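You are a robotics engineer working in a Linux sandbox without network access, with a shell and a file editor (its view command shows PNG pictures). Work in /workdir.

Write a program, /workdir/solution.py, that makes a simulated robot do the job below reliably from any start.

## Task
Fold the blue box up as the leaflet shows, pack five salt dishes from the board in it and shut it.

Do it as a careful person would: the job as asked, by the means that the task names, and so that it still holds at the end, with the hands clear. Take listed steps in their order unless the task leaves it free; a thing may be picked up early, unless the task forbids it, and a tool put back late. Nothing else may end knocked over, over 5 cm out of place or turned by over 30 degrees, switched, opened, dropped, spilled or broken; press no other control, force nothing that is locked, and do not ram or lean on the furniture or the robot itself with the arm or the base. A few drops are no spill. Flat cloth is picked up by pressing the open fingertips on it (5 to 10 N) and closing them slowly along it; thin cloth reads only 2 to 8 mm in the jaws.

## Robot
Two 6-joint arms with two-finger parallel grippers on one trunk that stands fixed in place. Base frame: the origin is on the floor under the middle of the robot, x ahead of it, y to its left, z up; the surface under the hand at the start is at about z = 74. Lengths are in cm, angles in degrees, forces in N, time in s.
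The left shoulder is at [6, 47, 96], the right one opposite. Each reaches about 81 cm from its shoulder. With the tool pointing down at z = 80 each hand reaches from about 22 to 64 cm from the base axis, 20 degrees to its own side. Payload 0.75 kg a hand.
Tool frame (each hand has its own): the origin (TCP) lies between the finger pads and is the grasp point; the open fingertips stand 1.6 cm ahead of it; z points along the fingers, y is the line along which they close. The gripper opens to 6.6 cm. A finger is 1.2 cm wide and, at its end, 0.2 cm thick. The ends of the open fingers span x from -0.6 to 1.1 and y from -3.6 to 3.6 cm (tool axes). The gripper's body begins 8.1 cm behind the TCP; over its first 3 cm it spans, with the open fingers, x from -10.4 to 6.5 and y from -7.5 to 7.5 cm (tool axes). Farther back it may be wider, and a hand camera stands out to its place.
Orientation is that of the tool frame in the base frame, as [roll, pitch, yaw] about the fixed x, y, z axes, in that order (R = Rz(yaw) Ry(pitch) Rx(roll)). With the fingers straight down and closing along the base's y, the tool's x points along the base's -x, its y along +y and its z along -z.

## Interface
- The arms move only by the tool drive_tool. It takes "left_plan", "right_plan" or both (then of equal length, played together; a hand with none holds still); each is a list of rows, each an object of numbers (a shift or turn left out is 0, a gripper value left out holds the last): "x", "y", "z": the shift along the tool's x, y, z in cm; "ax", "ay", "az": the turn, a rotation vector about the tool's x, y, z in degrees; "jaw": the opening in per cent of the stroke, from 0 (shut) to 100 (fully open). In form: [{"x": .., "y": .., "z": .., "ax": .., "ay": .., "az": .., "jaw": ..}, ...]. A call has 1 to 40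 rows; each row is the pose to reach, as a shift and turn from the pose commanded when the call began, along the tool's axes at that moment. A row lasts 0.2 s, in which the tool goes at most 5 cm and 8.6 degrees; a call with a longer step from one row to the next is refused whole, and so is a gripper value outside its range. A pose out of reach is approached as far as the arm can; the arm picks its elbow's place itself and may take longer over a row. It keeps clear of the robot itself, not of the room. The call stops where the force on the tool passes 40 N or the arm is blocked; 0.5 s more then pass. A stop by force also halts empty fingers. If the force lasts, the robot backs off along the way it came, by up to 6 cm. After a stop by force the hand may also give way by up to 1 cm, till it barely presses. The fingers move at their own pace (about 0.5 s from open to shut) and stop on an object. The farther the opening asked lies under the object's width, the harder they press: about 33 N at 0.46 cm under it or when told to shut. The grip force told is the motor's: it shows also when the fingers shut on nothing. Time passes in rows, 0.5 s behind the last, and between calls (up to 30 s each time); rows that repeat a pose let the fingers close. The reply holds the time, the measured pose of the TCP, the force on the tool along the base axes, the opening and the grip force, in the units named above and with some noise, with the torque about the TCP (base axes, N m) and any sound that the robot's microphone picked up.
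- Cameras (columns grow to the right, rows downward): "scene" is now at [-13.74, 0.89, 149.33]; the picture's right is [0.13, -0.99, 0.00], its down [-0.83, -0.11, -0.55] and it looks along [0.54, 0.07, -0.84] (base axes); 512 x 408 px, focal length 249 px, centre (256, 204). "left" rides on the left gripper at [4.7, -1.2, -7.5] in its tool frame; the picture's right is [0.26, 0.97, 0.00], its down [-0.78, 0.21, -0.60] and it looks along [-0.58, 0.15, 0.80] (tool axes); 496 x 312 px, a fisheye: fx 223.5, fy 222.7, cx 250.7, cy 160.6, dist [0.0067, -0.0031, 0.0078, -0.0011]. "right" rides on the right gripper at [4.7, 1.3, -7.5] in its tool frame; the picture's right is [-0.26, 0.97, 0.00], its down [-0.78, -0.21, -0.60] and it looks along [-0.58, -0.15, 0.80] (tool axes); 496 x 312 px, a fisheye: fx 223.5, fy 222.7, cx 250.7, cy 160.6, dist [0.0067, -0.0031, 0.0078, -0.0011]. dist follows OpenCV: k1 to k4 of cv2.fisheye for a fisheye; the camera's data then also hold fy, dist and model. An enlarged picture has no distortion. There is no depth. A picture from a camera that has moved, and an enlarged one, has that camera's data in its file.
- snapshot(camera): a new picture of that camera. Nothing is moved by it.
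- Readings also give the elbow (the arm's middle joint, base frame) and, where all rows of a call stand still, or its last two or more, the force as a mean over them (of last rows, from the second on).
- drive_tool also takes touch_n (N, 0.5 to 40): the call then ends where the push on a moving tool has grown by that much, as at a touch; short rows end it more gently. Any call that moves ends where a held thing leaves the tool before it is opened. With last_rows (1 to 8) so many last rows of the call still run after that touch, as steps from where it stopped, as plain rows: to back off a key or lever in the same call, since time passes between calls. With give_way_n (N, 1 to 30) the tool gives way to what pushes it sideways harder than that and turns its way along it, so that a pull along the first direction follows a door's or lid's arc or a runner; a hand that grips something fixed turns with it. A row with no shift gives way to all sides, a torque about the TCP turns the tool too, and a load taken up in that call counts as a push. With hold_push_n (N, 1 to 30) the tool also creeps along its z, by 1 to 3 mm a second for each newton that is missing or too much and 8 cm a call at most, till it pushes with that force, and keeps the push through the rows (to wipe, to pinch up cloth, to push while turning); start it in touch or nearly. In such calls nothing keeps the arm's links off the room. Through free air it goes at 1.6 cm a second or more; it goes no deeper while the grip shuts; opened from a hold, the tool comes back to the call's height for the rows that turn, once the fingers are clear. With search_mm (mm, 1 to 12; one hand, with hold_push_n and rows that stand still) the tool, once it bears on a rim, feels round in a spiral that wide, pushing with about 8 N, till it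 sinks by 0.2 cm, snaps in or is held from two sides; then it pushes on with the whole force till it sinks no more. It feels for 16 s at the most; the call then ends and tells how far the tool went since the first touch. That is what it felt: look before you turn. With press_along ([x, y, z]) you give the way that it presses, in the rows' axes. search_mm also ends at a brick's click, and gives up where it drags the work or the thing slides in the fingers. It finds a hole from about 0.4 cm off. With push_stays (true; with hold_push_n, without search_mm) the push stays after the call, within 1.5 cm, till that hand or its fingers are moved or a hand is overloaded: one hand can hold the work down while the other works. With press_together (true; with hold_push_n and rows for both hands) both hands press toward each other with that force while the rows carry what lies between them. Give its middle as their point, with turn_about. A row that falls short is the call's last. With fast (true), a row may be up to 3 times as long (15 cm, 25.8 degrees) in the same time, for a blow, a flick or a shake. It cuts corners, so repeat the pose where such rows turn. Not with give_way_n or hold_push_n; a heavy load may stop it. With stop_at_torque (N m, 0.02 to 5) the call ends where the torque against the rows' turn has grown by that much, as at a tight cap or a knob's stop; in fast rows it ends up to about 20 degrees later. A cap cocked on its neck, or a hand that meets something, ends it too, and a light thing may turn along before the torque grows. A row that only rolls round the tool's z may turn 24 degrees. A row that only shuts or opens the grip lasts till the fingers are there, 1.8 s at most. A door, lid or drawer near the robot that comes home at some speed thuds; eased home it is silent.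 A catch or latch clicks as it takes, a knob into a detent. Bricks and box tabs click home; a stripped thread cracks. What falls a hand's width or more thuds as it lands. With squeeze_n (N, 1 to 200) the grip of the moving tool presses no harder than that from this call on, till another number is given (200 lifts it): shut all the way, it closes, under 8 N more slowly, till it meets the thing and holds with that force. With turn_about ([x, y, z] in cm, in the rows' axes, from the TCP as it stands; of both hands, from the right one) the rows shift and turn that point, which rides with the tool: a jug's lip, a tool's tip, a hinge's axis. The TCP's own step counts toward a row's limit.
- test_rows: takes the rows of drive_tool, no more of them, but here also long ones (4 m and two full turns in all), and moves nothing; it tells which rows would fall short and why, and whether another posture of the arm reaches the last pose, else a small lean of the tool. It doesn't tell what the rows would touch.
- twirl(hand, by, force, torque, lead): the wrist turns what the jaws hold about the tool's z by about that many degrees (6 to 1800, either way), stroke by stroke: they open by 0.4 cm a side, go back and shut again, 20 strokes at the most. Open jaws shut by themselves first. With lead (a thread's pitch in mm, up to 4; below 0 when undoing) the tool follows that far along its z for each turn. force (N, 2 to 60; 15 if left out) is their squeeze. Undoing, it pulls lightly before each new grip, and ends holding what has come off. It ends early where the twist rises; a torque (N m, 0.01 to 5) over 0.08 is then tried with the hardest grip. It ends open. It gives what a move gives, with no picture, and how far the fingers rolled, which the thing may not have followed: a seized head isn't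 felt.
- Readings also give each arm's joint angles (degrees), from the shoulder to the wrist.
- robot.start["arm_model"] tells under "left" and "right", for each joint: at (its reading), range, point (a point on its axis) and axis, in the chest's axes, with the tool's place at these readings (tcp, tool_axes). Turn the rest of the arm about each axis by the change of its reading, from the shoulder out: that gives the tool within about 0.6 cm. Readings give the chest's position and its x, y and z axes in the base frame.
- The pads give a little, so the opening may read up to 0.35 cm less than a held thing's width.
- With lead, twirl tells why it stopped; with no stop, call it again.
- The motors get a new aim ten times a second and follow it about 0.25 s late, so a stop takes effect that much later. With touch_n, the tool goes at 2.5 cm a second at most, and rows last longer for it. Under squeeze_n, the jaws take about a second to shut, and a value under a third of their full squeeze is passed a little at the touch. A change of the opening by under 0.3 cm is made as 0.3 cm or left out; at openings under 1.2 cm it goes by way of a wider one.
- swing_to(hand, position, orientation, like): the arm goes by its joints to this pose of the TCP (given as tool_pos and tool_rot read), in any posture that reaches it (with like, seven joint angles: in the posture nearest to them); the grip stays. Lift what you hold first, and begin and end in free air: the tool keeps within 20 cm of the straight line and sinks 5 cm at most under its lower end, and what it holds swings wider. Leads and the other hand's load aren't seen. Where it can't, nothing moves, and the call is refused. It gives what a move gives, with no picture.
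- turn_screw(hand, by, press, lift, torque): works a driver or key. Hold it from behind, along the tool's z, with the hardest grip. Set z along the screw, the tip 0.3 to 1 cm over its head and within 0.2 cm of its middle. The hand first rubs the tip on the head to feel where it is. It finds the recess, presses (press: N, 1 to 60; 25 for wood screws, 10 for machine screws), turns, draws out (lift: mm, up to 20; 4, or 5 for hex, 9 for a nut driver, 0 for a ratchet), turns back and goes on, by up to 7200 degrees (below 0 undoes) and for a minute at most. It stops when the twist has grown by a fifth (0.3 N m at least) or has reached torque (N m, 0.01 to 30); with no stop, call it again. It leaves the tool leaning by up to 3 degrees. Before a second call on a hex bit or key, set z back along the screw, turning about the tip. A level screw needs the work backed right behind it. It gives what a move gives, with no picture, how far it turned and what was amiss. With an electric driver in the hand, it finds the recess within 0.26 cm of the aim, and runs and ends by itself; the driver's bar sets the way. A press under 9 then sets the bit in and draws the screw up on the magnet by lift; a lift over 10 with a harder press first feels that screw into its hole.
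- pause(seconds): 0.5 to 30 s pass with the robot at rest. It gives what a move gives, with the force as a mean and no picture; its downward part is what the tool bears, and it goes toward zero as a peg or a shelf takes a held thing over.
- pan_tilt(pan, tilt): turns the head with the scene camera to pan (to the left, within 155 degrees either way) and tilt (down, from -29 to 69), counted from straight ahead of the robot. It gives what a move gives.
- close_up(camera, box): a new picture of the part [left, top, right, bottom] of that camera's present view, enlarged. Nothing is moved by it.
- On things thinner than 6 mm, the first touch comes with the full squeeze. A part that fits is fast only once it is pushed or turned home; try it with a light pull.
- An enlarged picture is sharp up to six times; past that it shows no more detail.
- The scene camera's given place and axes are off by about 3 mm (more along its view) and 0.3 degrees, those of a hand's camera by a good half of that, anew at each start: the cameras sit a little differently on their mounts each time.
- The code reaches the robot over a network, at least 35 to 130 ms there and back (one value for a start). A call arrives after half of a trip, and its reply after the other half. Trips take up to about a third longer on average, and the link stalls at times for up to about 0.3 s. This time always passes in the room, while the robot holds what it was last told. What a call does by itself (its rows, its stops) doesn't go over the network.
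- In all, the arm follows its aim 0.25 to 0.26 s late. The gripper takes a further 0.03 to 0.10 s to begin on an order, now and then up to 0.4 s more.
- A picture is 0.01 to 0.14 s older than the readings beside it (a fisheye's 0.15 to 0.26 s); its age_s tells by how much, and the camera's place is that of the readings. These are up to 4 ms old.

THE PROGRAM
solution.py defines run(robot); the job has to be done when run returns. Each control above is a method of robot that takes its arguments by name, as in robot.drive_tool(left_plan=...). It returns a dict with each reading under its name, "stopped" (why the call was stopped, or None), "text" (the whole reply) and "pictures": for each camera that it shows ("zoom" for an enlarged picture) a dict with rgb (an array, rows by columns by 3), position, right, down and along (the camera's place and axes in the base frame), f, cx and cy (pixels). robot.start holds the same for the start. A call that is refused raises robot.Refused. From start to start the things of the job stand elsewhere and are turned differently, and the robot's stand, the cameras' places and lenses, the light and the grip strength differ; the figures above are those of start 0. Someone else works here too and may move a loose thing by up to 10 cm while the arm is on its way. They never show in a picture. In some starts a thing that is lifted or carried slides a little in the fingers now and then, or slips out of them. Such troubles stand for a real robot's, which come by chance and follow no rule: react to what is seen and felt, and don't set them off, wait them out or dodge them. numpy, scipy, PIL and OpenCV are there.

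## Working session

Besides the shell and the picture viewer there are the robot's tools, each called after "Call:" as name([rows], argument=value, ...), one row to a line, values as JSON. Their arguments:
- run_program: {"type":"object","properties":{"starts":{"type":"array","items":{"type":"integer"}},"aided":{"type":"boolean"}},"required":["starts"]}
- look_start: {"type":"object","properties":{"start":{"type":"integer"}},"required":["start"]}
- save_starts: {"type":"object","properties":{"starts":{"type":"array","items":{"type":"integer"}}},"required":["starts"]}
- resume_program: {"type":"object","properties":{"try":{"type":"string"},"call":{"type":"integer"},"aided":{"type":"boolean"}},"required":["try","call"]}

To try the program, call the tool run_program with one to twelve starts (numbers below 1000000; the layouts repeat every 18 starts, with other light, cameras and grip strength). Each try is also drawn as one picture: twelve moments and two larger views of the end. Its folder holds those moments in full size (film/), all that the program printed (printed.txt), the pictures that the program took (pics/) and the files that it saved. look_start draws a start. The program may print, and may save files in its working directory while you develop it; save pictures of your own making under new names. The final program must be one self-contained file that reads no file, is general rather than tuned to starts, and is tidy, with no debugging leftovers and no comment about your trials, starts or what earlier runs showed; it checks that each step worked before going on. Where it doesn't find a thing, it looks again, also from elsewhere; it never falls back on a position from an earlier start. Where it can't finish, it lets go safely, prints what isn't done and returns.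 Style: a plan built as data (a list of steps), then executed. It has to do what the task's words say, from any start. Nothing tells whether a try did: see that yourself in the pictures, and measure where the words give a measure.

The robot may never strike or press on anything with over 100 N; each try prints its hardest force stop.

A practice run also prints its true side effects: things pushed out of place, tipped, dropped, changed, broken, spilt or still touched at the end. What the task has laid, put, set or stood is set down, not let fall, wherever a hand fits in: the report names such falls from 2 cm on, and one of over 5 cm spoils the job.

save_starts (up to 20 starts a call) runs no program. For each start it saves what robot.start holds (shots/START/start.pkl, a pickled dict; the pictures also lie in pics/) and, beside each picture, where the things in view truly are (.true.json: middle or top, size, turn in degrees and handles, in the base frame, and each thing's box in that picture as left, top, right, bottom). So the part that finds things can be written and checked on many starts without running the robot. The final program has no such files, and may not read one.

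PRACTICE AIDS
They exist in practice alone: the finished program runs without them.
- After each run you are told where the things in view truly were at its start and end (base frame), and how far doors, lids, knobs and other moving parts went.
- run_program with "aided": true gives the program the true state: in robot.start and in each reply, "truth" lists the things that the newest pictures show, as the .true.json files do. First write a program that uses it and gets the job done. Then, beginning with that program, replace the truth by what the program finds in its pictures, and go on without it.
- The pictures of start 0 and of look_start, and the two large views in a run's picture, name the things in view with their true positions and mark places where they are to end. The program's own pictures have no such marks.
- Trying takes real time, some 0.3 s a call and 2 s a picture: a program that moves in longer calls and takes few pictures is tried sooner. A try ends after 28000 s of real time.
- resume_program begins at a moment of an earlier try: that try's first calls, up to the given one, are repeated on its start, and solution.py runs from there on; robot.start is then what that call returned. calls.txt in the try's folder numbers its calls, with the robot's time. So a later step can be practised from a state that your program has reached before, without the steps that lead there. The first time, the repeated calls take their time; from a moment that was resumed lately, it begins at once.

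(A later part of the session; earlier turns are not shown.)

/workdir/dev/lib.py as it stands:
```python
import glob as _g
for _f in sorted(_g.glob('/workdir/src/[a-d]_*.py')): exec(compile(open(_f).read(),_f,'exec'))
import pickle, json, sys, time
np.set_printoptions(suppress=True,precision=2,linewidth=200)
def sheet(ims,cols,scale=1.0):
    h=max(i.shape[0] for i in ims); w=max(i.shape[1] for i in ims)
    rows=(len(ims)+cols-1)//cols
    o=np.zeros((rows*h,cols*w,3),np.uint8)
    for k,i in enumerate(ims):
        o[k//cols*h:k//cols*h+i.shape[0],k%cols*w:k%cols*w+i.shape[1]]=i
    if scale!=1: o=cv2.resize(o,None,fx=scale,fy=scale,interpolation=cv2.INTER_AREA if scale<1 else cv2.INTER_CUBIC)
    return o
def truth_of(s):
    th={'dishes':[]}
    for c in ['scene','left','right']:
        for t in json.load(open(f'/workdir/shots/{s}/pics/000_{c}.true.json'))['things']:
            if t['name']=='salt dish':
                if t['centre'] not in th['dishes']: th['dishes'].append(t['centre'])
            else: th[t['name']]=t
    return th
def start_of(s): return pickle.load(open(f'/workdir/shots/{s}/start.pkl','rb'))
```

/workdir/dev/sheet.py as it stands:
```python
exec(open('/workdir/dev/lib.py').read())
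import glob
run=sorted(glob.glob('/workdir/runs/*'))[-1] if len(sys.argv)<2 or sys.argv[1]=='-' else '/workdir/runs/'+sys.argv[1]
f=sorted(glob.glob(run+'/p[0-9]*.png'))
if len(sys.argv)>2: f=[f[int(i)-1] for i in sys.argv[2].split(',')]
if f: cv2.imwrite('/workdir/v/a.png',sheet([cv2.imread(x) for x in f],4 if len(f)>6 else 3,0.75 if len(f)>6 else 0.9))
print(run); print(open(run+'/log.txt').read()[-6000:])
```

Call:
resume_program(try="007_start8", call=34, aided=true)

```text
start 8: the program ran to its end; ended at 176 s after 73 calls; force stops 0; side effects: gift box is still touched; picture: runs/011_start8/film.png
truly, at the start (base frame, cm): blue box middle [35.4, -13.8, 74.1], turned -86.0 degrees; salt dish middle [46.4, 22.6, 76.4], turned -100.0 degrees; blue box inside top [35.6, -13.8, 74.3], turned -86.0 degrees; salt dish middle [33.2, 17.3, 76.4], turned -100.0 degrees; salt dish middle [38.5, 24.0, 76.4], turned -100.0 degrees; salt dish middle [41.1, 15.8, 76.4], turned -100.0 degrees; salt dish middle [30.6, 25.5, 76.4], turned -100.0 degrees; board middle [37.8, 20.3, 74.6], turned -100.0 degrees; blue box left side middle [34.2, 1.3, 74.1], turned to 0.0 degrees (shut 90.0, open 0.0); blue box left back ear middle [42.3, 1.9, 74.1], turned to 0.0 degrees (shut 90.0, open 0.0); blue box left front ear middle [26.0, 0.6, 74.1], turned to 0.0 degrees (shut 90.0, open 0.0); blue box back wall middle [43.5, -13.1, 74.1], turned to -0.0 degrees (shut 90.0, open 0.0); blue box front wall middle [27.3, -14.4, 74.1], turned to -0.0 degrees (shut 90.0, open 0.0); blue box wall top middle [25.0, -14.6, 74.1], turned to -0.0 degrees (shut 90.0, open 0.0); blue box inner wall middle [22.8, -14.8, 74.1], turned to 0.0 degrees (shut 90.0, open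 0.0); blue box left lid wing middle [50.3, 1.6, 74.1], turned to 0.0 degrees (shut 90.0, open 0.0)
truly, at the end (base frame, cm): blue box middle [35.3, -13.9, 74.1], turned -85.0 degrees; salt dish middle [46.4, 22.6, 76.4], turned -100.0 degrees; blue box inside top [35.4, -13.9, 74.3], turned -85.0 degrees; salt dish middle [33.2, 17.3, 76.4], turned -100.0 degrees; salt dish middle [38.5, 24.0, 76.4], turned -100.0 degrees; salt dish middle [41.1, 15.8, 76.4], turned -100.0 degrees; salt dish middle [30.6, 25.5, 76.4], turned -100.0 degrees; blue box right back ear middle [44.5, -28.3, 74.2], turned to 0.1 degrees (shut 90.0, open 0.0); blue box left side middle [34.1, 1.2, 74.1], turned to 0.0 degrees (shut 90.0, open 0.0); blue box front wall middle [27.2, -14.5, 74.2], turned to 0.0 degrees (shut 90.0, open 0.0); blue box back wall middle [43.4, -13.2, 74.1], turned to 0.1 degrees (shut 90.0, open 0.0); blue box right side middle [36.5, -29.0, 74.2], turned to 0.1 degrees (shut 90.0, open 0.0); blue box wall top middle [24.9, -14.7, 74.2], turned to -0.0 degrees (shut 90.0, open 0.0); blue box right lid wing middle [52.3, -26.7, 74.2], turned to 0.0 degrees (shut 90.0, open 0.0); blue box left back ear middle [42.1, 1.8, 74.2], turned to 0.1 degrees (shut 90.0, open 0.0); blue box left front ear middle [25.9, 0.5, 74.2], turned to 0.0 degrees (shut 90.0, open 0.0)
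truly, parts that move: blue box left side turns from 90 (shut) to 0 (open) degrees: 0 at the start, 0 to 0 on the way, 0 at the end; blue box left back ear turns from 90 (shut) to 0 (open) degrees: 0 at the start, 0 to 0.1 on the way, 0.1 at the end; blue box left front ear turns from 90 (shut) to 0 (open) degrees: 0 at the start, 0 to 0 on the way, 0 at the end; blue box back wall turns from 90 (shut) to 0 (open) degrees: -0 at the start, -0 to 0.1 on the way, 0.1 at the end; blue box front wall turns from 90 (shut) to 0 (open) degrees: -0 at the start, -0 to -0 on the way, 0 at the end; blue box wall top turns from 90 (shut) to 0 (open) degrees: -0 at the start, -0 to -0 on the way, -0 at the end; blue box inner wall turns from 90 (shut) to 0 (open) degrees: 0 at the start, 0 to 0 on the way, -0 at the end; blue box left lid wing turns from 90 (shut) to 0 (open) degrees: 0 at the start, 0 to 0 on the way, -0 at the end
saved sides call 72
saved ears call 107
```

```bash
cd /workdir && python3 dev/sheet.py
```

```text
/workdir/runs/011_start8
start [35.4, -13.8, 74.1] 4.0 tilt 0 | 
hold left [-0.12  5.1   0.4 ] [  8.4 -15.2  13.4]
[-0.05  0.3   0.03]
edge [ -0.08 -16.9    0.04]
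lift [35.4, -13.7, 74.1] 4.0 tilt 0 |  [ -0.49 -15.14   2.74] [ 12.7   1.1 -10.8] 0.0
rel [35.4, -13.7, 74.1] 4.0 tilt 0 |  [  0.01 -18.06   0.61] [-10.4  -0.7   7.1] 0.0
over [35.4, -13.7, 74.1] 4.0 tilt 0 |  [  0.02 -10.85   2.41] [-10.6  -4.8   7.6] 0.0
rel [35.4, -13.7, 74.1] 4.0 tilt 0 |  [  0.02 -15.29   5.77] [ 12.    3.3 -10.7] 0.0
hold right [-0.07 -2.91  0.47] [ 6.2  2.6 14.2]
[ 0.13 -0.21  0.2 ]
edge [-0.12 16.9   0.2 ]
lift [35.3, -13.8, 74.1] 5.0 tilt 0 |  [-0.93 15.68  2.4 ] [-1.9  1.4 -8.4] 0.0
rel [35.3, -13.8, 74.1] 5.0 tilt 0 |  [-0.16 18.11  0.64] [ 1.7 -1.5  4.5] 0.0
over [35.3, -13.8, 74.1] 5.0 tilt 0 |  [ 0.18 10.88  2.28] [-9.5 12.9  5.4] 0.0
rel [35.3, -13.8, 74.1] 5.0 tilt 0 |  [-0.14 15.22  5.42] [  7.4 -11.6  -9. ] 0.0
ear [35.3, -13.8, 74.1] 5.0 tilt 0 |  [-4.57 10.84  1.76] [-5.   7.6  3. ] 0.0
rel [35.3, -13.8, 74.1] 5.0 tilt 0 |  [-7.85 10.92  6.69] [ 0.6  2.  -8.3] 0.0
ear [35.3, -13.8, 74.1] 5.0 tilt 0 |  [ 4.43 10.77  1.48] [ 16.7 -20.9  -6.7] 0.0
rel [35.3, -13.8, 74.1] 5.0 tilt 0 |  [ 7.77 10.96  6.41] [-0.9  1.7 -8.4] 0.0
hold left [-0.18  5.29  0.4 ] [-4.8  6.1 14. ]
ear [35.3, -13.9, 74.1] 5.0 tilt 0 |  [ -4.35 -10.58   1.9 ] [-11.5  -5.6   3.6] 0.0
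rel [35.3, -13.9, 74.1] 5.0 tilt 0 |  [ -7.76 -10.82   6.93] [ -1.4  -1.  -10.7] 0.0
ear [35.3, -13.9, 74.1] 5.0 tilt 0 |  [  4.43 -10.56   1.87] [14.   6.5 -8. ] 0.0
rel [35.3, -13.9, 74.1] 5.0 tilt 0 |  [  7.59 -10.97   6.83] [-3.1 -0.6 -9.5] 0.0
```

```bash
cd /workdir && ls && ls src dev runs && wc -l src/* dev/*.py && cat src/a_geometry.py src/b_arm.py
```

```text
dev
pics
runs
shots
solution.py
src
start0
v
dev:
__pycache__
base0.py
cal1.py
cal2.py
fr.py
fr2.py
harness.py
kin.py
kp.py
lib.py
sheet.py
steps1.py
t1.py
t2.py
tools.py
x_rig.py

runs:
002_start0
003_start14
004_start11
004_start2
004_start8
005_start11
005_start5
006_start8
007_start8
008_start8
009_start8
010_start8
011_start8

src:
a_geometry.py
b_arm.py
c_box.py
d_vision.py
   90 src/a_geometry.py
  124 src/b_arm.py
   65 src/c_box.py
  217 src/d_vision.py
   36 dev/base0.py
   69 dev/cal1.py
   18 dev/cal2.py
   12 dev/fr.py
   19 dev/fr2.py
   98 dev/harness.py
   32 dev/kin.py
   17 dev/kp.py
   21 dev/lib.py
    7 dev/sheet.py
   19 dev/steps1.py
   18 dev/t1.py
   17 dev/t2.py
   24 dev/tools.py
   63 dev/x_rig.py
  966 total
import cv2
import numpy as np
from scipy.ndimage import map_coordinates
from scipy.optimize import least_squares
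from scipy.spatial.transform import Rotation


class Trouble(Exception):
    """A step did not work and cannot be put right."""


# ---------------------------------------------------------------- geometry (cm, degrees)

X_AXIS, Y_AXIS, Z_AXIS = np.eye(3)


def vec(*values):
    return np.array(values, float)


def unit(v):
    return v / np.maximum(np.linalg.norm(v, axis=-1, keepdims=True), 1e-12)


def sind(a):
    return np.sin(np.radians(a))


def cosd(a):
    return np.cos(np.radians(a))


def wrap(a):
    return (a + 180.0) % 360.0 - 180.0


def rot(rotvec):
    return cv2.Rodrigues(np.radians(np.asarray(rotvec, float)))[0]


def rotvec(R):
    return Rotation.from_matrix(R).as_rotvec(degrees=True)


def rot_y(a):
    c, s = cosd(a), sind(a)
    return np.array([[c, 0, s], [0, 1, 0], [-s, 0, c]])


def rot_z(a):
    c, s = cosd(a), sind(a)
    return np.array([[c, -s, 0], [s, c, 0], [0, 0, 1]])


def frame(R=np.eye(3), p=(0, 0, 0)):
    T = np.eye(4)
    T[:3, :3], T[:3, 3] = R, p
    return T


def inverse(T):
    return frame(T[:3, :3].T, -T[:3, :3].T @ T[:3, 3])


def apply(T, points):
    return np.asarray(points, float) @ T[:3, :3].T + T[:3, 3]


def nudge(six):
    """A small shift and turn as a frame."""
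    return frame(rot(six[3:]), six[:3])


def about(point, turn):
    """The frame that turns by a rotation vector about a point."""
    R = rot(turn)
    return frame(R, point - R @ point)


def blend(A, B, t):
    R = A[:3, :3] @ rot(t * rotvec(A[:3, :3].T @ B[:3, :3]))
    return frame(R, (1 - t) * A[:3, 3] + t * B[:3, 3])


def apart(A, B):
    """Distance and angle between two frames."""
    c = (np.trace(A[:3, :3].T @ B[:3, :3]) - 1) / 2
    return np.linalg.norm(A[:3, 3] - B[:3, 3]), np.degrees(np.arccos(np.clip(c, -1, 1)))


# ---------------------------------------------------------------- the arms

SIDES = ("left", "right")
SIGN = {"left": 1, "right": -1}
UPPER_ARM, FOREARM, WRIST_TO_TCP = vec(6, 0, 30), 30.0, 19.97
JOINT_LOW, JOINT_HIGH = vec(-172, -100, 6, -172, -100, -172), vec(172, 68, 172, 172, 122, 172)
TIP = frame(p=(0.25, 0, 1.6))       # midway between the fingertips, in the tool frame
STROKE = 6.6
STICTION = vec(0.15, 1.0, 0.43, 0.08, 0.2, 0.05)       # by how much a moving joint trails its aim
STIFFNESS = vec(75, 460, 400, 135, 65, 18)              # of the joints, N cm per degree


def read_pose(reply, side):
    R = Rotation.from_euler("xyz", reply[side + "_tool_rot"], degrees=True).as_matrix()
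    return frame(R, reply[side + "_tool_pos"])


def camera_frame(picture):
    axes = np.c_[picture["right"], picture["down"], picture["along"]]
    return frame(Rotation.from_matrix(axes).as_matrix(), picture["position"])


class Arm:
    """One arm: its kinematics, what it was last told, and the errors of its readings."""

    def __init__(self, side, start):
        self.side, self.spin = side, -SIGN[side]
        self.shoulder = vec(*start["arm_model"][side]["point"][1]) + np.round(start["chest position"], 1)
        self.command = read_pose(start, side)
        self.camera = inverse(self.command) @ camera_frame(start["pictures"][side])
        self.offset = np.zeros(6)       # true joint angles less the readings
        self.mount = np.zeros(6)        # true place of the hand camera on its mount
        self.bias = np.zeros(6)         # aim less reading, beyond stiction
        self.sense = np.zeros(6)        # the way each joint moved last
        self.read(start)
        self.goal = self.joints         # the readings it was last sent to
        self.push = np.zeros(3)         # the force it was last told to exert
        self.opening = self.gap         # the opening it was last told

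    def read(self, reply):
        self.joints = np.delete(vec(*reply[self.side + "_joint angles"]), 2)
        finer = self.solve(read_pose(reply, self.side), self.joints)
        if finer is not None and np.abs(finer - self.joints).max() < 1.0:
            self.joints = finer
        self.gap = reply[self.side + "_finger_gap"]
        self.force = vec(*reply[self.side + "_contact_force"])

    def links(self, q):
        """Elbow, wrist and tool frame at joint angles q."""
        R = rot_z(self.spin * q[0]) @ rot_y(q[1])
        elbow = self.shoulder + R @ UPPER_ARM
        R = R @ rot_y(q[2]) @ rot_z(self.spin * q[3])
        wrist = elbow + FOREARM * R[:, 2]
        R = R @ rot_y(q[4]) @ rot_z(self.spin * q[5])
        return elbow, wrist, frame(R, wrist + WRIST_TO_TCP * R[:, 2])

    def tool(self, q):
        return self.links(q)[2]

    def solve(self, T, near=None):
        """Joint angles for a tool frame, or None where it is out of reach."""
        w = T[:3, 3] - WRIST_TO_TCP * T[:3, 2] - self.shoulder
        a, b, d = np.linalg.norm(UPPER_ARM), FOREARM, np.linalg.norm(w)
        if not abs(a - b) < d < a + b:
            return None
        heading, crank = np.degrees(np.arctan2(w[1], w[0])), np.degrees(np.arctan2(UPPER_ARM[0], UPPER_ARM[2]))
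        lift = np.degrees(np.arctan2(np.hypot(w[0], w[1]), w[2]) - np.arccos((a * a + d * d - b * b) / (2 * a * d))) - crank
        bend = 180 - np.degrees(np.arccos((a * a + b * b - d * d) / (2 * a * b))) + crank
        M = (rot_z(heading) @ rot_y(lift + bend)).T @ T[:3, :3]
        roll, pitch, twist = np.degrees([np.arctan2(M[1, 2], M[0, 2]), np.arccos(np.clip(M[2, 2], -1, 1)),
                                         np.arctan2(M[2, 1], -M[2, 0])])
        if near is not None and abs(wrap(self.spin * roll - near[3])) > 90:
            roll, pitch, twist = roll + 180, -pitch, twist + 180
        return vec(self.spin * heading, lift, bend, wrap(self.spin * roll), pitch, wrap(self.spin * twist))

    def tip(self, q=None):
        """The true frame of the fingertips."""
        return self.tool((self.joints if q is None else q) + self.offset) @ TIP

    def joints_for(self, tip, near=None):
        """The readings at which the fingertips truly are in this frame."""
        q = self.solve(tip @ inverse(TIP), near)
        return None if q is None else q - self.offset

    def eye(self, q):
        """The true frame of the hand camera at the readings q."""
        return self.tool(q + self.offset) @ self.camera @ nudge(self.mount)

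    def give(self, q, force):
        """By how much the aims must lead for the fingertips to push with this force."""
        if not np.any(force):
            return np.zeros(6)
        slope = np.array([self.tip(q + d)[:3, 3] - self.tip(q - d)[:3, 3] for d in 0.5 * np.eye(6)])
        return np.degrees(slope @ force) / STIFFNESS

    def aims(self, path, forces):
        """Motor aims along a path of readings, each joint leading by its stiction."""
        aims, turned = [], self.goal
        for q, force in zip(path, forces):
            step = q - turned
            moves = (step * self.sense > 0) | (np.abs(step) > 0.07)
            self.sense = np.where(moves, np.sign(step), self.sense)
            turned = np.where(moves, q, turned)
            aims.append(q + self.sense * STICTION + self.bias + self.give(q, force))
        self.goal = path[-1]
        return aims

    def rows(self, aims, gaps):
        rows = []
        for q, gap in zip(aims, gaps):
            step = inverse(self.command) @ self.tool(q)
            row = dict(zip(("x", "y", "z", "ax", "ay", "az"), map(float, np.r_[step[:3, 3], rotvec(step[:3, :3])])))
            if gap is not None:
                row["jaw"] = float(np.clip(100 * gap / STROKE, 0, 100))
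            rows.append(row)
        return rows


def hand(heading, lean=0.0, bank=0.0):
    """Fingers down, the hand camera looking toward `heading`; the fingertips lead that way by `lean`
    and to its left by `bank`."""
    return rot_z(heading) @ rot_y(-lean) @ rot((bank, 0, 0)) @ np.diag([-1.0, 1, -1])
```

```bash
cd /workdir && cat src/c_box.py src/d_vision.py
```

```text
# ---------------------------------------------------------------- the box
# Box axes: x from the front wall to the lid, y to the left, z up; the origin is on the table under the floor's middle.

CARD = 0.27
HALF_X, HALF_Y, WALL = 6.14, 13.15, 3.95
EAR_X, FRONT_EAR_END, BACK_EAR_END = 5.85, 10.78, 10.45
SIDE_TOP, TOP_END, INNER_END, TAB_END = 17.0, 10.7, 14.37, 14.67
LID_END, LID_Y, TUCK_END, WING_END = 21.25, 12.72, 24.35, 15.75
BEND_X = HALF_X + WALL


def mirrored(half):
    return half + [(x, -y) for x, y in reversed(half)]


def make_panels():
    """name: (parent, point on the crease, axis of the fold, outline on the flat blank)"""
    panels = {
        "floor": (None, (0, 0), (0, 1), mirrored([(-HALF_X, HALF_Y), (HALF_X, HALF_Y)])),
        "front": ("floor", (-HALF_X, 0), (0, 1), mirrored([(-BEND_X, HALF_Y), (-HALF_X, HALF_Y)])),
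        "top": ("front", (-BEND_X, 0), (0, 1), mirrored([(-TOP_END, 12.8), (-BEND_X, 12.8)])),
        "inner": ("top", (-TOP_END, 0), (0, 1), mirrored([(-INNER_END, 5.45), (-TAB_END, 5.6), (-TAB_END, 8.8),
                                                          (-INNER_END, 8.95), (-INNER_END, 12.5), (-TOP_END, 12.8)])),
        "back": ("floor", (HALF_X, 0), (0, -1), mirrored([(HALF_X, HALF_Y), (BEND_X, HALF_Y)])),
        "lid": ("back", (BEND_X, 0), (0, -1), mirrored([(BEND_X, LID_Y), (LID_END, LID_Y)])),
        "tuck": ("lid", (LID_END, 0), (0, -1), mirrored([(LID_END, 12.15), (TUCK_END, 11.0)])),
    }
    for side, s in SIGN.items():
        for name, parent, point, axis, outline in (
                ("side", "floor", (0, HALF_Y), (s, 0),
                 [(-EAR_X, HALF_Y), (-EAR_X, SIDE_TOP), (EAR_X, SIDE_TOP), (EAR_X, HALF_Y)]),
                ("front ear", side + " side", (-EAR_X, 15), (0, 1),
                 [(-EAR_X, 13.45), (-FRONT_EAR_END, 13.45), (-FRONT_EAR_END, 15.8), (-8.95, 16.8), (-EAR_X, 16.8)]),
                ("back ear", side + " side", (EAR_X, 15), (0, -1),
                 [(EAR_X, 16.8), (8.5, 16.8), (BACK_EAR_END, 15.8), (BACK_EAR_END, 13.45), (EAR_X, 13.45)]),
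                ("wing", "lid", (15, LID_Y), (s, 0),
                 [(10.65, LID_Y), (10.75, 13.3), (11.2, 13.95), (12.2, 14.8), (13.95, WING_END), (19.45, WING_END),
                  (20.6, LID_Y)])):
            panels[side + " " + name] = (parent, (point[0], s * point[1]), axis, [(x, s * y) for x, y in outline][::s])
    return panels


PANELS = make_panels()
CREASES = list(PANELS)[1:]


class Box:
    """Where the box lies and how far each crease is folded."""

    def __init__(self, pose, angles=None):
        self.pose = pose
        self.angles = dict(angles or dict.fromkeys(CREASES, 0.0))

    def folded(self, angles):
        return Box(self.pose, {**self.angles, **angles})

    def frames(self):
        """For each panel, the frame that takes it from the flat blank to the room."""
        frames = {"floor": self.pose}
        for name in CREASES:
            parent, point, axis, _ = PANELS[name]
            frames[name] = frames[parent] @ about(vec(*point, CARD / 2), self.angles[name] * vec(*axis, 0))
        return frames


# ---------------------------------------------------------------- pictures

class View:
    """A picture with its camera's true frame (columns: right, down, along)."""

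    def __init__(self, picture, pose):
        self.pose, self.rgb = pose, picture["rgb"]
        self.focal = vec(picture["f"], picture.get("fy", picture["f"]))
        self.centre = vec(picture["cx"], picture["cy"])
        self.dist = picture["dist"] if picture.get("model") == "fisheye" else None
        self.colour = self.rgb.astype(np.float32)
        self.blue = self.colour[..., 2] - self.colour[..., 0]
        self.hue = self.blue / (self.colour[..., 2] + self.colour[..., 0] + 12)

    def project(self, points, pose=None):
        local = apply(inverse(self.pose if pose is None else pose), points)
        if self.dist is None:
            return self.centre + self.focal * local[..., :2] / np.maximum(local[..., 2:], 1e-3)
        r = np.maximum(np.linalg.norm(local[..., :2], axis=-1, keepdims=True), 1e-9)
        t = np.arctan2(r, local[..., 2:])
        bent = t * (1 + sum(k * t ** (2 * i + 2) for i, k in enumerate(self.dist)))
        return self.centre + self.focal * local[..., :2] * bent / r

    def rays(self, pixels):
        m = (np.asarray(pixels, float) - self.centre) / self.focal
        if self.dist is None:
            local = np.concatenate([m, np.ones_like(m[..., :1])], -1)
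        else:
            bent = t = np.maximum(np.linalg.norm(m, axis=-1, keepdims=True), 1e-9)
            for _ in range(4):
                t = bent / (1 + sum(k * t ** (2 * i + 2) for i, k in enumerate(self.dist)))
            local = np.concatenate([m / bent * np.sin(t), np.cos(t)], -1)
        return unit(local @ self.pose[:3, :3].T)

    def on_level(self, pixels, z):
        rays, eye = self.rays(pixels), self.pose[:3, 3]
        return eye + rays * (z - eye[2]) / np.minimum(rays[..., 2:], -1e-3)

    def holds(self, pixels, margin=3):
        size = vec(*self.rgb.shape[1::-1])
        ok = np.all((pixels > margin) & (pixels < size - margin), axis=-1)
        if self.dist is not None:
            ok &= np.linalg.norm((pixels - self.centre) / self.focal, axis=-1) < 1.05
        return ok

    @staticmethod
    def sample(layer, pixels):
        return map_coordinates(layer, [pixels[..., 1] - 0.5, pixels[..., 0] - 0.5], order=1, mode="nearest")


def outline_samples(spacing=0.4):
    """Points along every panel's outline on the flat blank: panel, point, direction of the edge, way out."""
    rows = []
    for k, (_, _, _, outline) in enumerate(PANELS.values()):
        corners = np.array(outline, float)
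        for a, b in zip(corners, np.roll(corners, -1, 0)):
            length, along = np.linalg.norm(b - a), unit(b - a)
            out = vec(-along[1], along[0])
            if cv2.pointPolygonTest(corners.astype(np.float32), tuple((a + b) / 2 + 0.02 * out), False) > 0:
                out = -out
            if length > 0.7:
                count = int(length / spacing)
                for t in 0.2 + (length - 0.4) * (np.arange(count) + 0.5) / count:
                    rows.append([k, *(a + t * along), CARD / 2, *along, 0, *out, 0])
    rows = np.array(rows)
    return rows[:, 0].astype(int), rows[:, 1:4], rows[:, 4:7], rows[:, 7:10]


EDGE_PANEL, EDGE_POINT, EDGE_ALONG, EDGE_OUT = outline_samples()
GRID = 20


def panel_masks():
    masks = np.zeros((len(PANELS), 44 * GRID, 38 * GRID), np.uint8)
    for mask, (_, _, _, outline) in zip(masks, PANELS.values()):
        corners = (np.array(outline) + (17, 19)) * GRID - 0.5
        cv2.fillPoly(mask, [np.round(corners[:, ::-1] * 16).astype(np.int32)], 1, shift=4)
    return masks.astype(bool)


PANEL_MASKS = panel_masks()


def cast(frames, eye, rays):
    """How far each ray runs to each panel; infinite where it misses."""
    depth = np.full((len(frames), len(rays)), np.inf)
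    for k, T in enumerate(frames):
        origin, way = apply(inverse(T), eye), rays @ T[:3, :3]
        for level in (0.0, CARD):
            t = (level - origin[2]) / np.where(np.abs(way[:, 2]) < 1e-9, 1e-9, way[:, 2])
            cell = np.floor(np.clip((origin[:2] + t[:, None] * way[:, :2] + (17, 19)) * GRID, 0,
                                    np.array(PANEL_MASKS.shape[1:]) - 1)).astype(int)
            hit = (t > 0) & PANEL_MASKS[k, cell[:, 0], cell[:, 1]]
            depth[k] = np.where(hit, np.minimum(depth[k], t), depth[k])
    return depth


def place(frames, panel, points):
    return np.einsum("nij,nj->ni", frames[panel, :3, :3], points) + frames[panel, :3, 3]


def visible_edges(box, view):
    """The box's edge points that the view shows: panel, point on the blank, pixel, the way out in the picture,
    and the panel seen behind (-1 for none)."""
    frames, eye = np.array(list(box.frames().values())), view.pose[:3, 3]
    turn = frames[EDGE_PANEL, :3, :3]
    to_eye = np.einsum("nji,nj->ni", turn, eye - place(frames, EDGE_PANEL, EDGE_POINT))
    face = np.sign(to_eye[:, 2])
    points = EDGE_POINT + np.outer(np.where((to_eye * EDGE_OUT).sum(1) > 0, -face, face), Z_AXIS) * CARD / 2
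    world = place(frames, EDGE_PANEL, points)
    pixels = view.project(world)
    along = unit(view.project(place(frames, EDGE_PANEL, points + 0.02 * EDGE_ALONG)) - pixels)
    normal = np.c_[-along[:, 1], along[:, 0]]
    inward = view.project(place(frames, EDGE_PANEL, EDGE_POINT - 0.3 * EDGE_OUT)) - pixels
    normal *= -np.sign((inward * normal).sum(1))[:, None]
    keep = np.flatnonzero(view.holds(pixels) & ((world - eye) @ view.pose[:3, 2] > 1))
    panel, points, pixels, normal = EDGE_PANEL[keep], points[keep], pixels[keep], normal[keep]
    distance = np.linalg.norm(world[keep] - eye, axis=1)
    depth = cast(frames, eye, view.rays(np.r_[pixels - normal, pixels + 2.5 * normal]))
    before, behind = depth[:, :len(keep)], depth[:, len(keep):]
    before[panel, np.arange(len(keep))] = np.inf
    seen = (before.min(0) > distance - 0.35) & (behind.min(0) > distance - 0.6)
    behind = np.where(np.isinf(behind.min(0)), -1, behind.argmin(0))
    return panel[seen], points[seen], pixels[seen], normal[seen], behind[seen]


def match_outline(box, view, reach):
    """Where the box's outline against the background lies in the picture, within `reach` pixels of the model's."""
    panel, points, pixels, normal, behind = visible_edges(box, view)
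    free = behind < 0
    panel, points, pixels, normal = panel[free], points[free], pixels[free], normal[free]
    steps = np.arange(-reach, reach + 0.1, 0.5)
    line = pixels[:, None] + normal[:, None] * steps[None, :, None]
    n = normal[:, None]
    drop = view.sample(view.blue, line - n) - view.sample(view.blue, line + n)
    drop *= (view.sample(view.hue, line - 2.5 * n) > 0.1) & (view.sample(view.hue, line + 2.5 * n) < -0.05)
    drop *= view.holds(line)
    best = (drop * (1 - 0.3 * np.abs(steps) / reach)).argmax(1)
    peak = drop[np.arange(len(best)), best]
    weight = np.clip(drop - 0.6 * peak[:, None], 0, None) * (np.abs(steps - steps[best][:, None]) < 2.5)
    shift = (weight * steps).sum(1) / np.maximum(weight.sum(1), 1e-9)
    found = peak > 22
    return panel[found], points[found], (pixels + normal * shift[:, None])[found], normal[found]


def misfit(box, view, match, pose=None):
    panel, points, target, normal = match
    world = place(np.array(list(box.frames().values())), panel, points)
    return ((view.project(world, pose) - target) * normal).sum(1)


def locate_camera(box, view, reaches=(30, 20, 12, 7, 4, 3)):
    """Correct the view's frame so that the box's outline fits. Returns the matched edge points."""
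    for reach in reaches:
        match = match_outline(box, view, reach)
        if len(match[0]) < 30:
            return None
        fit = least_squares(lambda x: np.r_[misfit(box, view, match, view.pose @ nudge(x)), 0.2 * x],
                            np.zeros(6), loss="soft_l1", f_scale=0.3 + reach / 10, max_nfev=15)
        view.pose = view.pose @ nudge(fit.x)
    good = np.abs(misfit(box, view, match)) < 0.8
    return tuple(m[good] for m in match) if good.sum() >= 60 and good.mean() > 0.7 else None


def find_blank(view, table):
    """The flat blank's pose, roughly, by matching its shape on the table."""
    cell = 0.5
    x, y = np.meshgrid(np.arange(0, 85, cell), np.arange(-75, 45, cell), indexing="ij")
    pixels = view.project(np.stack([x, y, np.full_like(x, table + CARD)], -1))
    hue = view.sample(view.hue, pixels)
    bright = view.sample(view.colour.max(2), pixels) > 70
    evidence = (((hue > 0.13) * 1.0 - (hue < -0.08)) * bright * view.holds(pixels)).astype(np.float32)
    shape, best = PANEL_MASKS.any(0), (0.0, None)
    u, v = np.meshgrid(*[np.arange(-30, 30, cell)] * 2, indexing="ij")
    padded = cv2.copyMakeBorder(evidence, 60, 60, 60, 60, cv2.BORDER_CONSTANT, value=0)
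    for yaw in np.arange(-90, 90, 2.0):
        i = np.clip((cosd(yaw) * u + sind(yaw) * v + 17) * GRID, 0, shape.shape[0] - 1).astype(int)
        j = np.clip((cosd(yaw) * v - sind(yaw) * u + 19) * GRID, 0, shape.shape[1] - 1).astype(int)
        inside = shape[i, j].astype(np.float32)
        template = 2 * inside - cv2.dilate(inside, np.ones((7, 7)))
        score = cv2.matchTemplate(padded, template, cv2.TM_CCORR) / inside.sum()
        i, j = np.unravel_index(score.argmax(), score.shape)
        if score[i, j] > best[0]:
            best = score[i, j], frame(rot_z(yaw), (i * cell, j * cell - 75, table))
    return Box(best[1]) if best[0] > 0.45 else None


def calibrate(box, arms, scene_error, shots):
    """Fit the blank's place, the arms' joint offsets and the cameras' mounts to pictures of the flat blank.
    A shot is (side or None for the scene camera, readings or the given camera frame, view, match)."""
    def unpack(x):
        for k, side in enumerate(SIDES):
            arms[side].offset, arms[side].mount = x[10 + 12 * k:16 + 12 * k], x[16 + 12 * k:22 + 12 * k]
        return Box(box.pose @ frame(rot_z(x[3]), x[:3])), x[4:10]

    weights = []
    for _, _, view, match in shots:
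        slope = np.array([misfit(box, view, match, view.pose @ nudge(d)) - misfit(box, view, match)
                          for d in 0.01 * np.eye(6)]) / 0.01
        spread = np.linalg.inv(slope @ slope.T + 1e-3 * np.eye(6)) * 0.7 ** 2
        weights.append(np.linalg.inv(np.linalg.cholesky(spread + np.diag([0.03] * 3 + [0.08] * 3) ** 2)))
    prior = np.r_[50, 50, 0.15, 50, 0.3, 0.3, 0.5, [0.3] * 3, np.tile([1.5, 1, 1.5, 4, 4, 4] + [0.18] * 6, 2)]

    def errors(x):
        moved, error = unpack(x)
        out = []
        for (side, given, view, _), weight in zip(shots, weights):
            eye = given @ nudge(error) if side is None else arms[side].eye(given)
            step = inverse(inverse(box.pose) @ view.pose) @ inverse(moved.pose) @ eye
            out.append(weight @ np.r_[step[:3, 3], rotvec(step[:3, :3])])
        return np.r_[np.concatenate(out), x / prior]

    fit = least_squares(errors, np.zeros(34), loss="soft_l1", f_scale=2.0, x_scale=np.minimum(prior, 1))
    moved, scene_error[:] = unpack(fit.x)
    return moved, np.sqrt((fit.fun[:6 * len(shots)].reshape(-1, 6) ** 2).mean(1))
```

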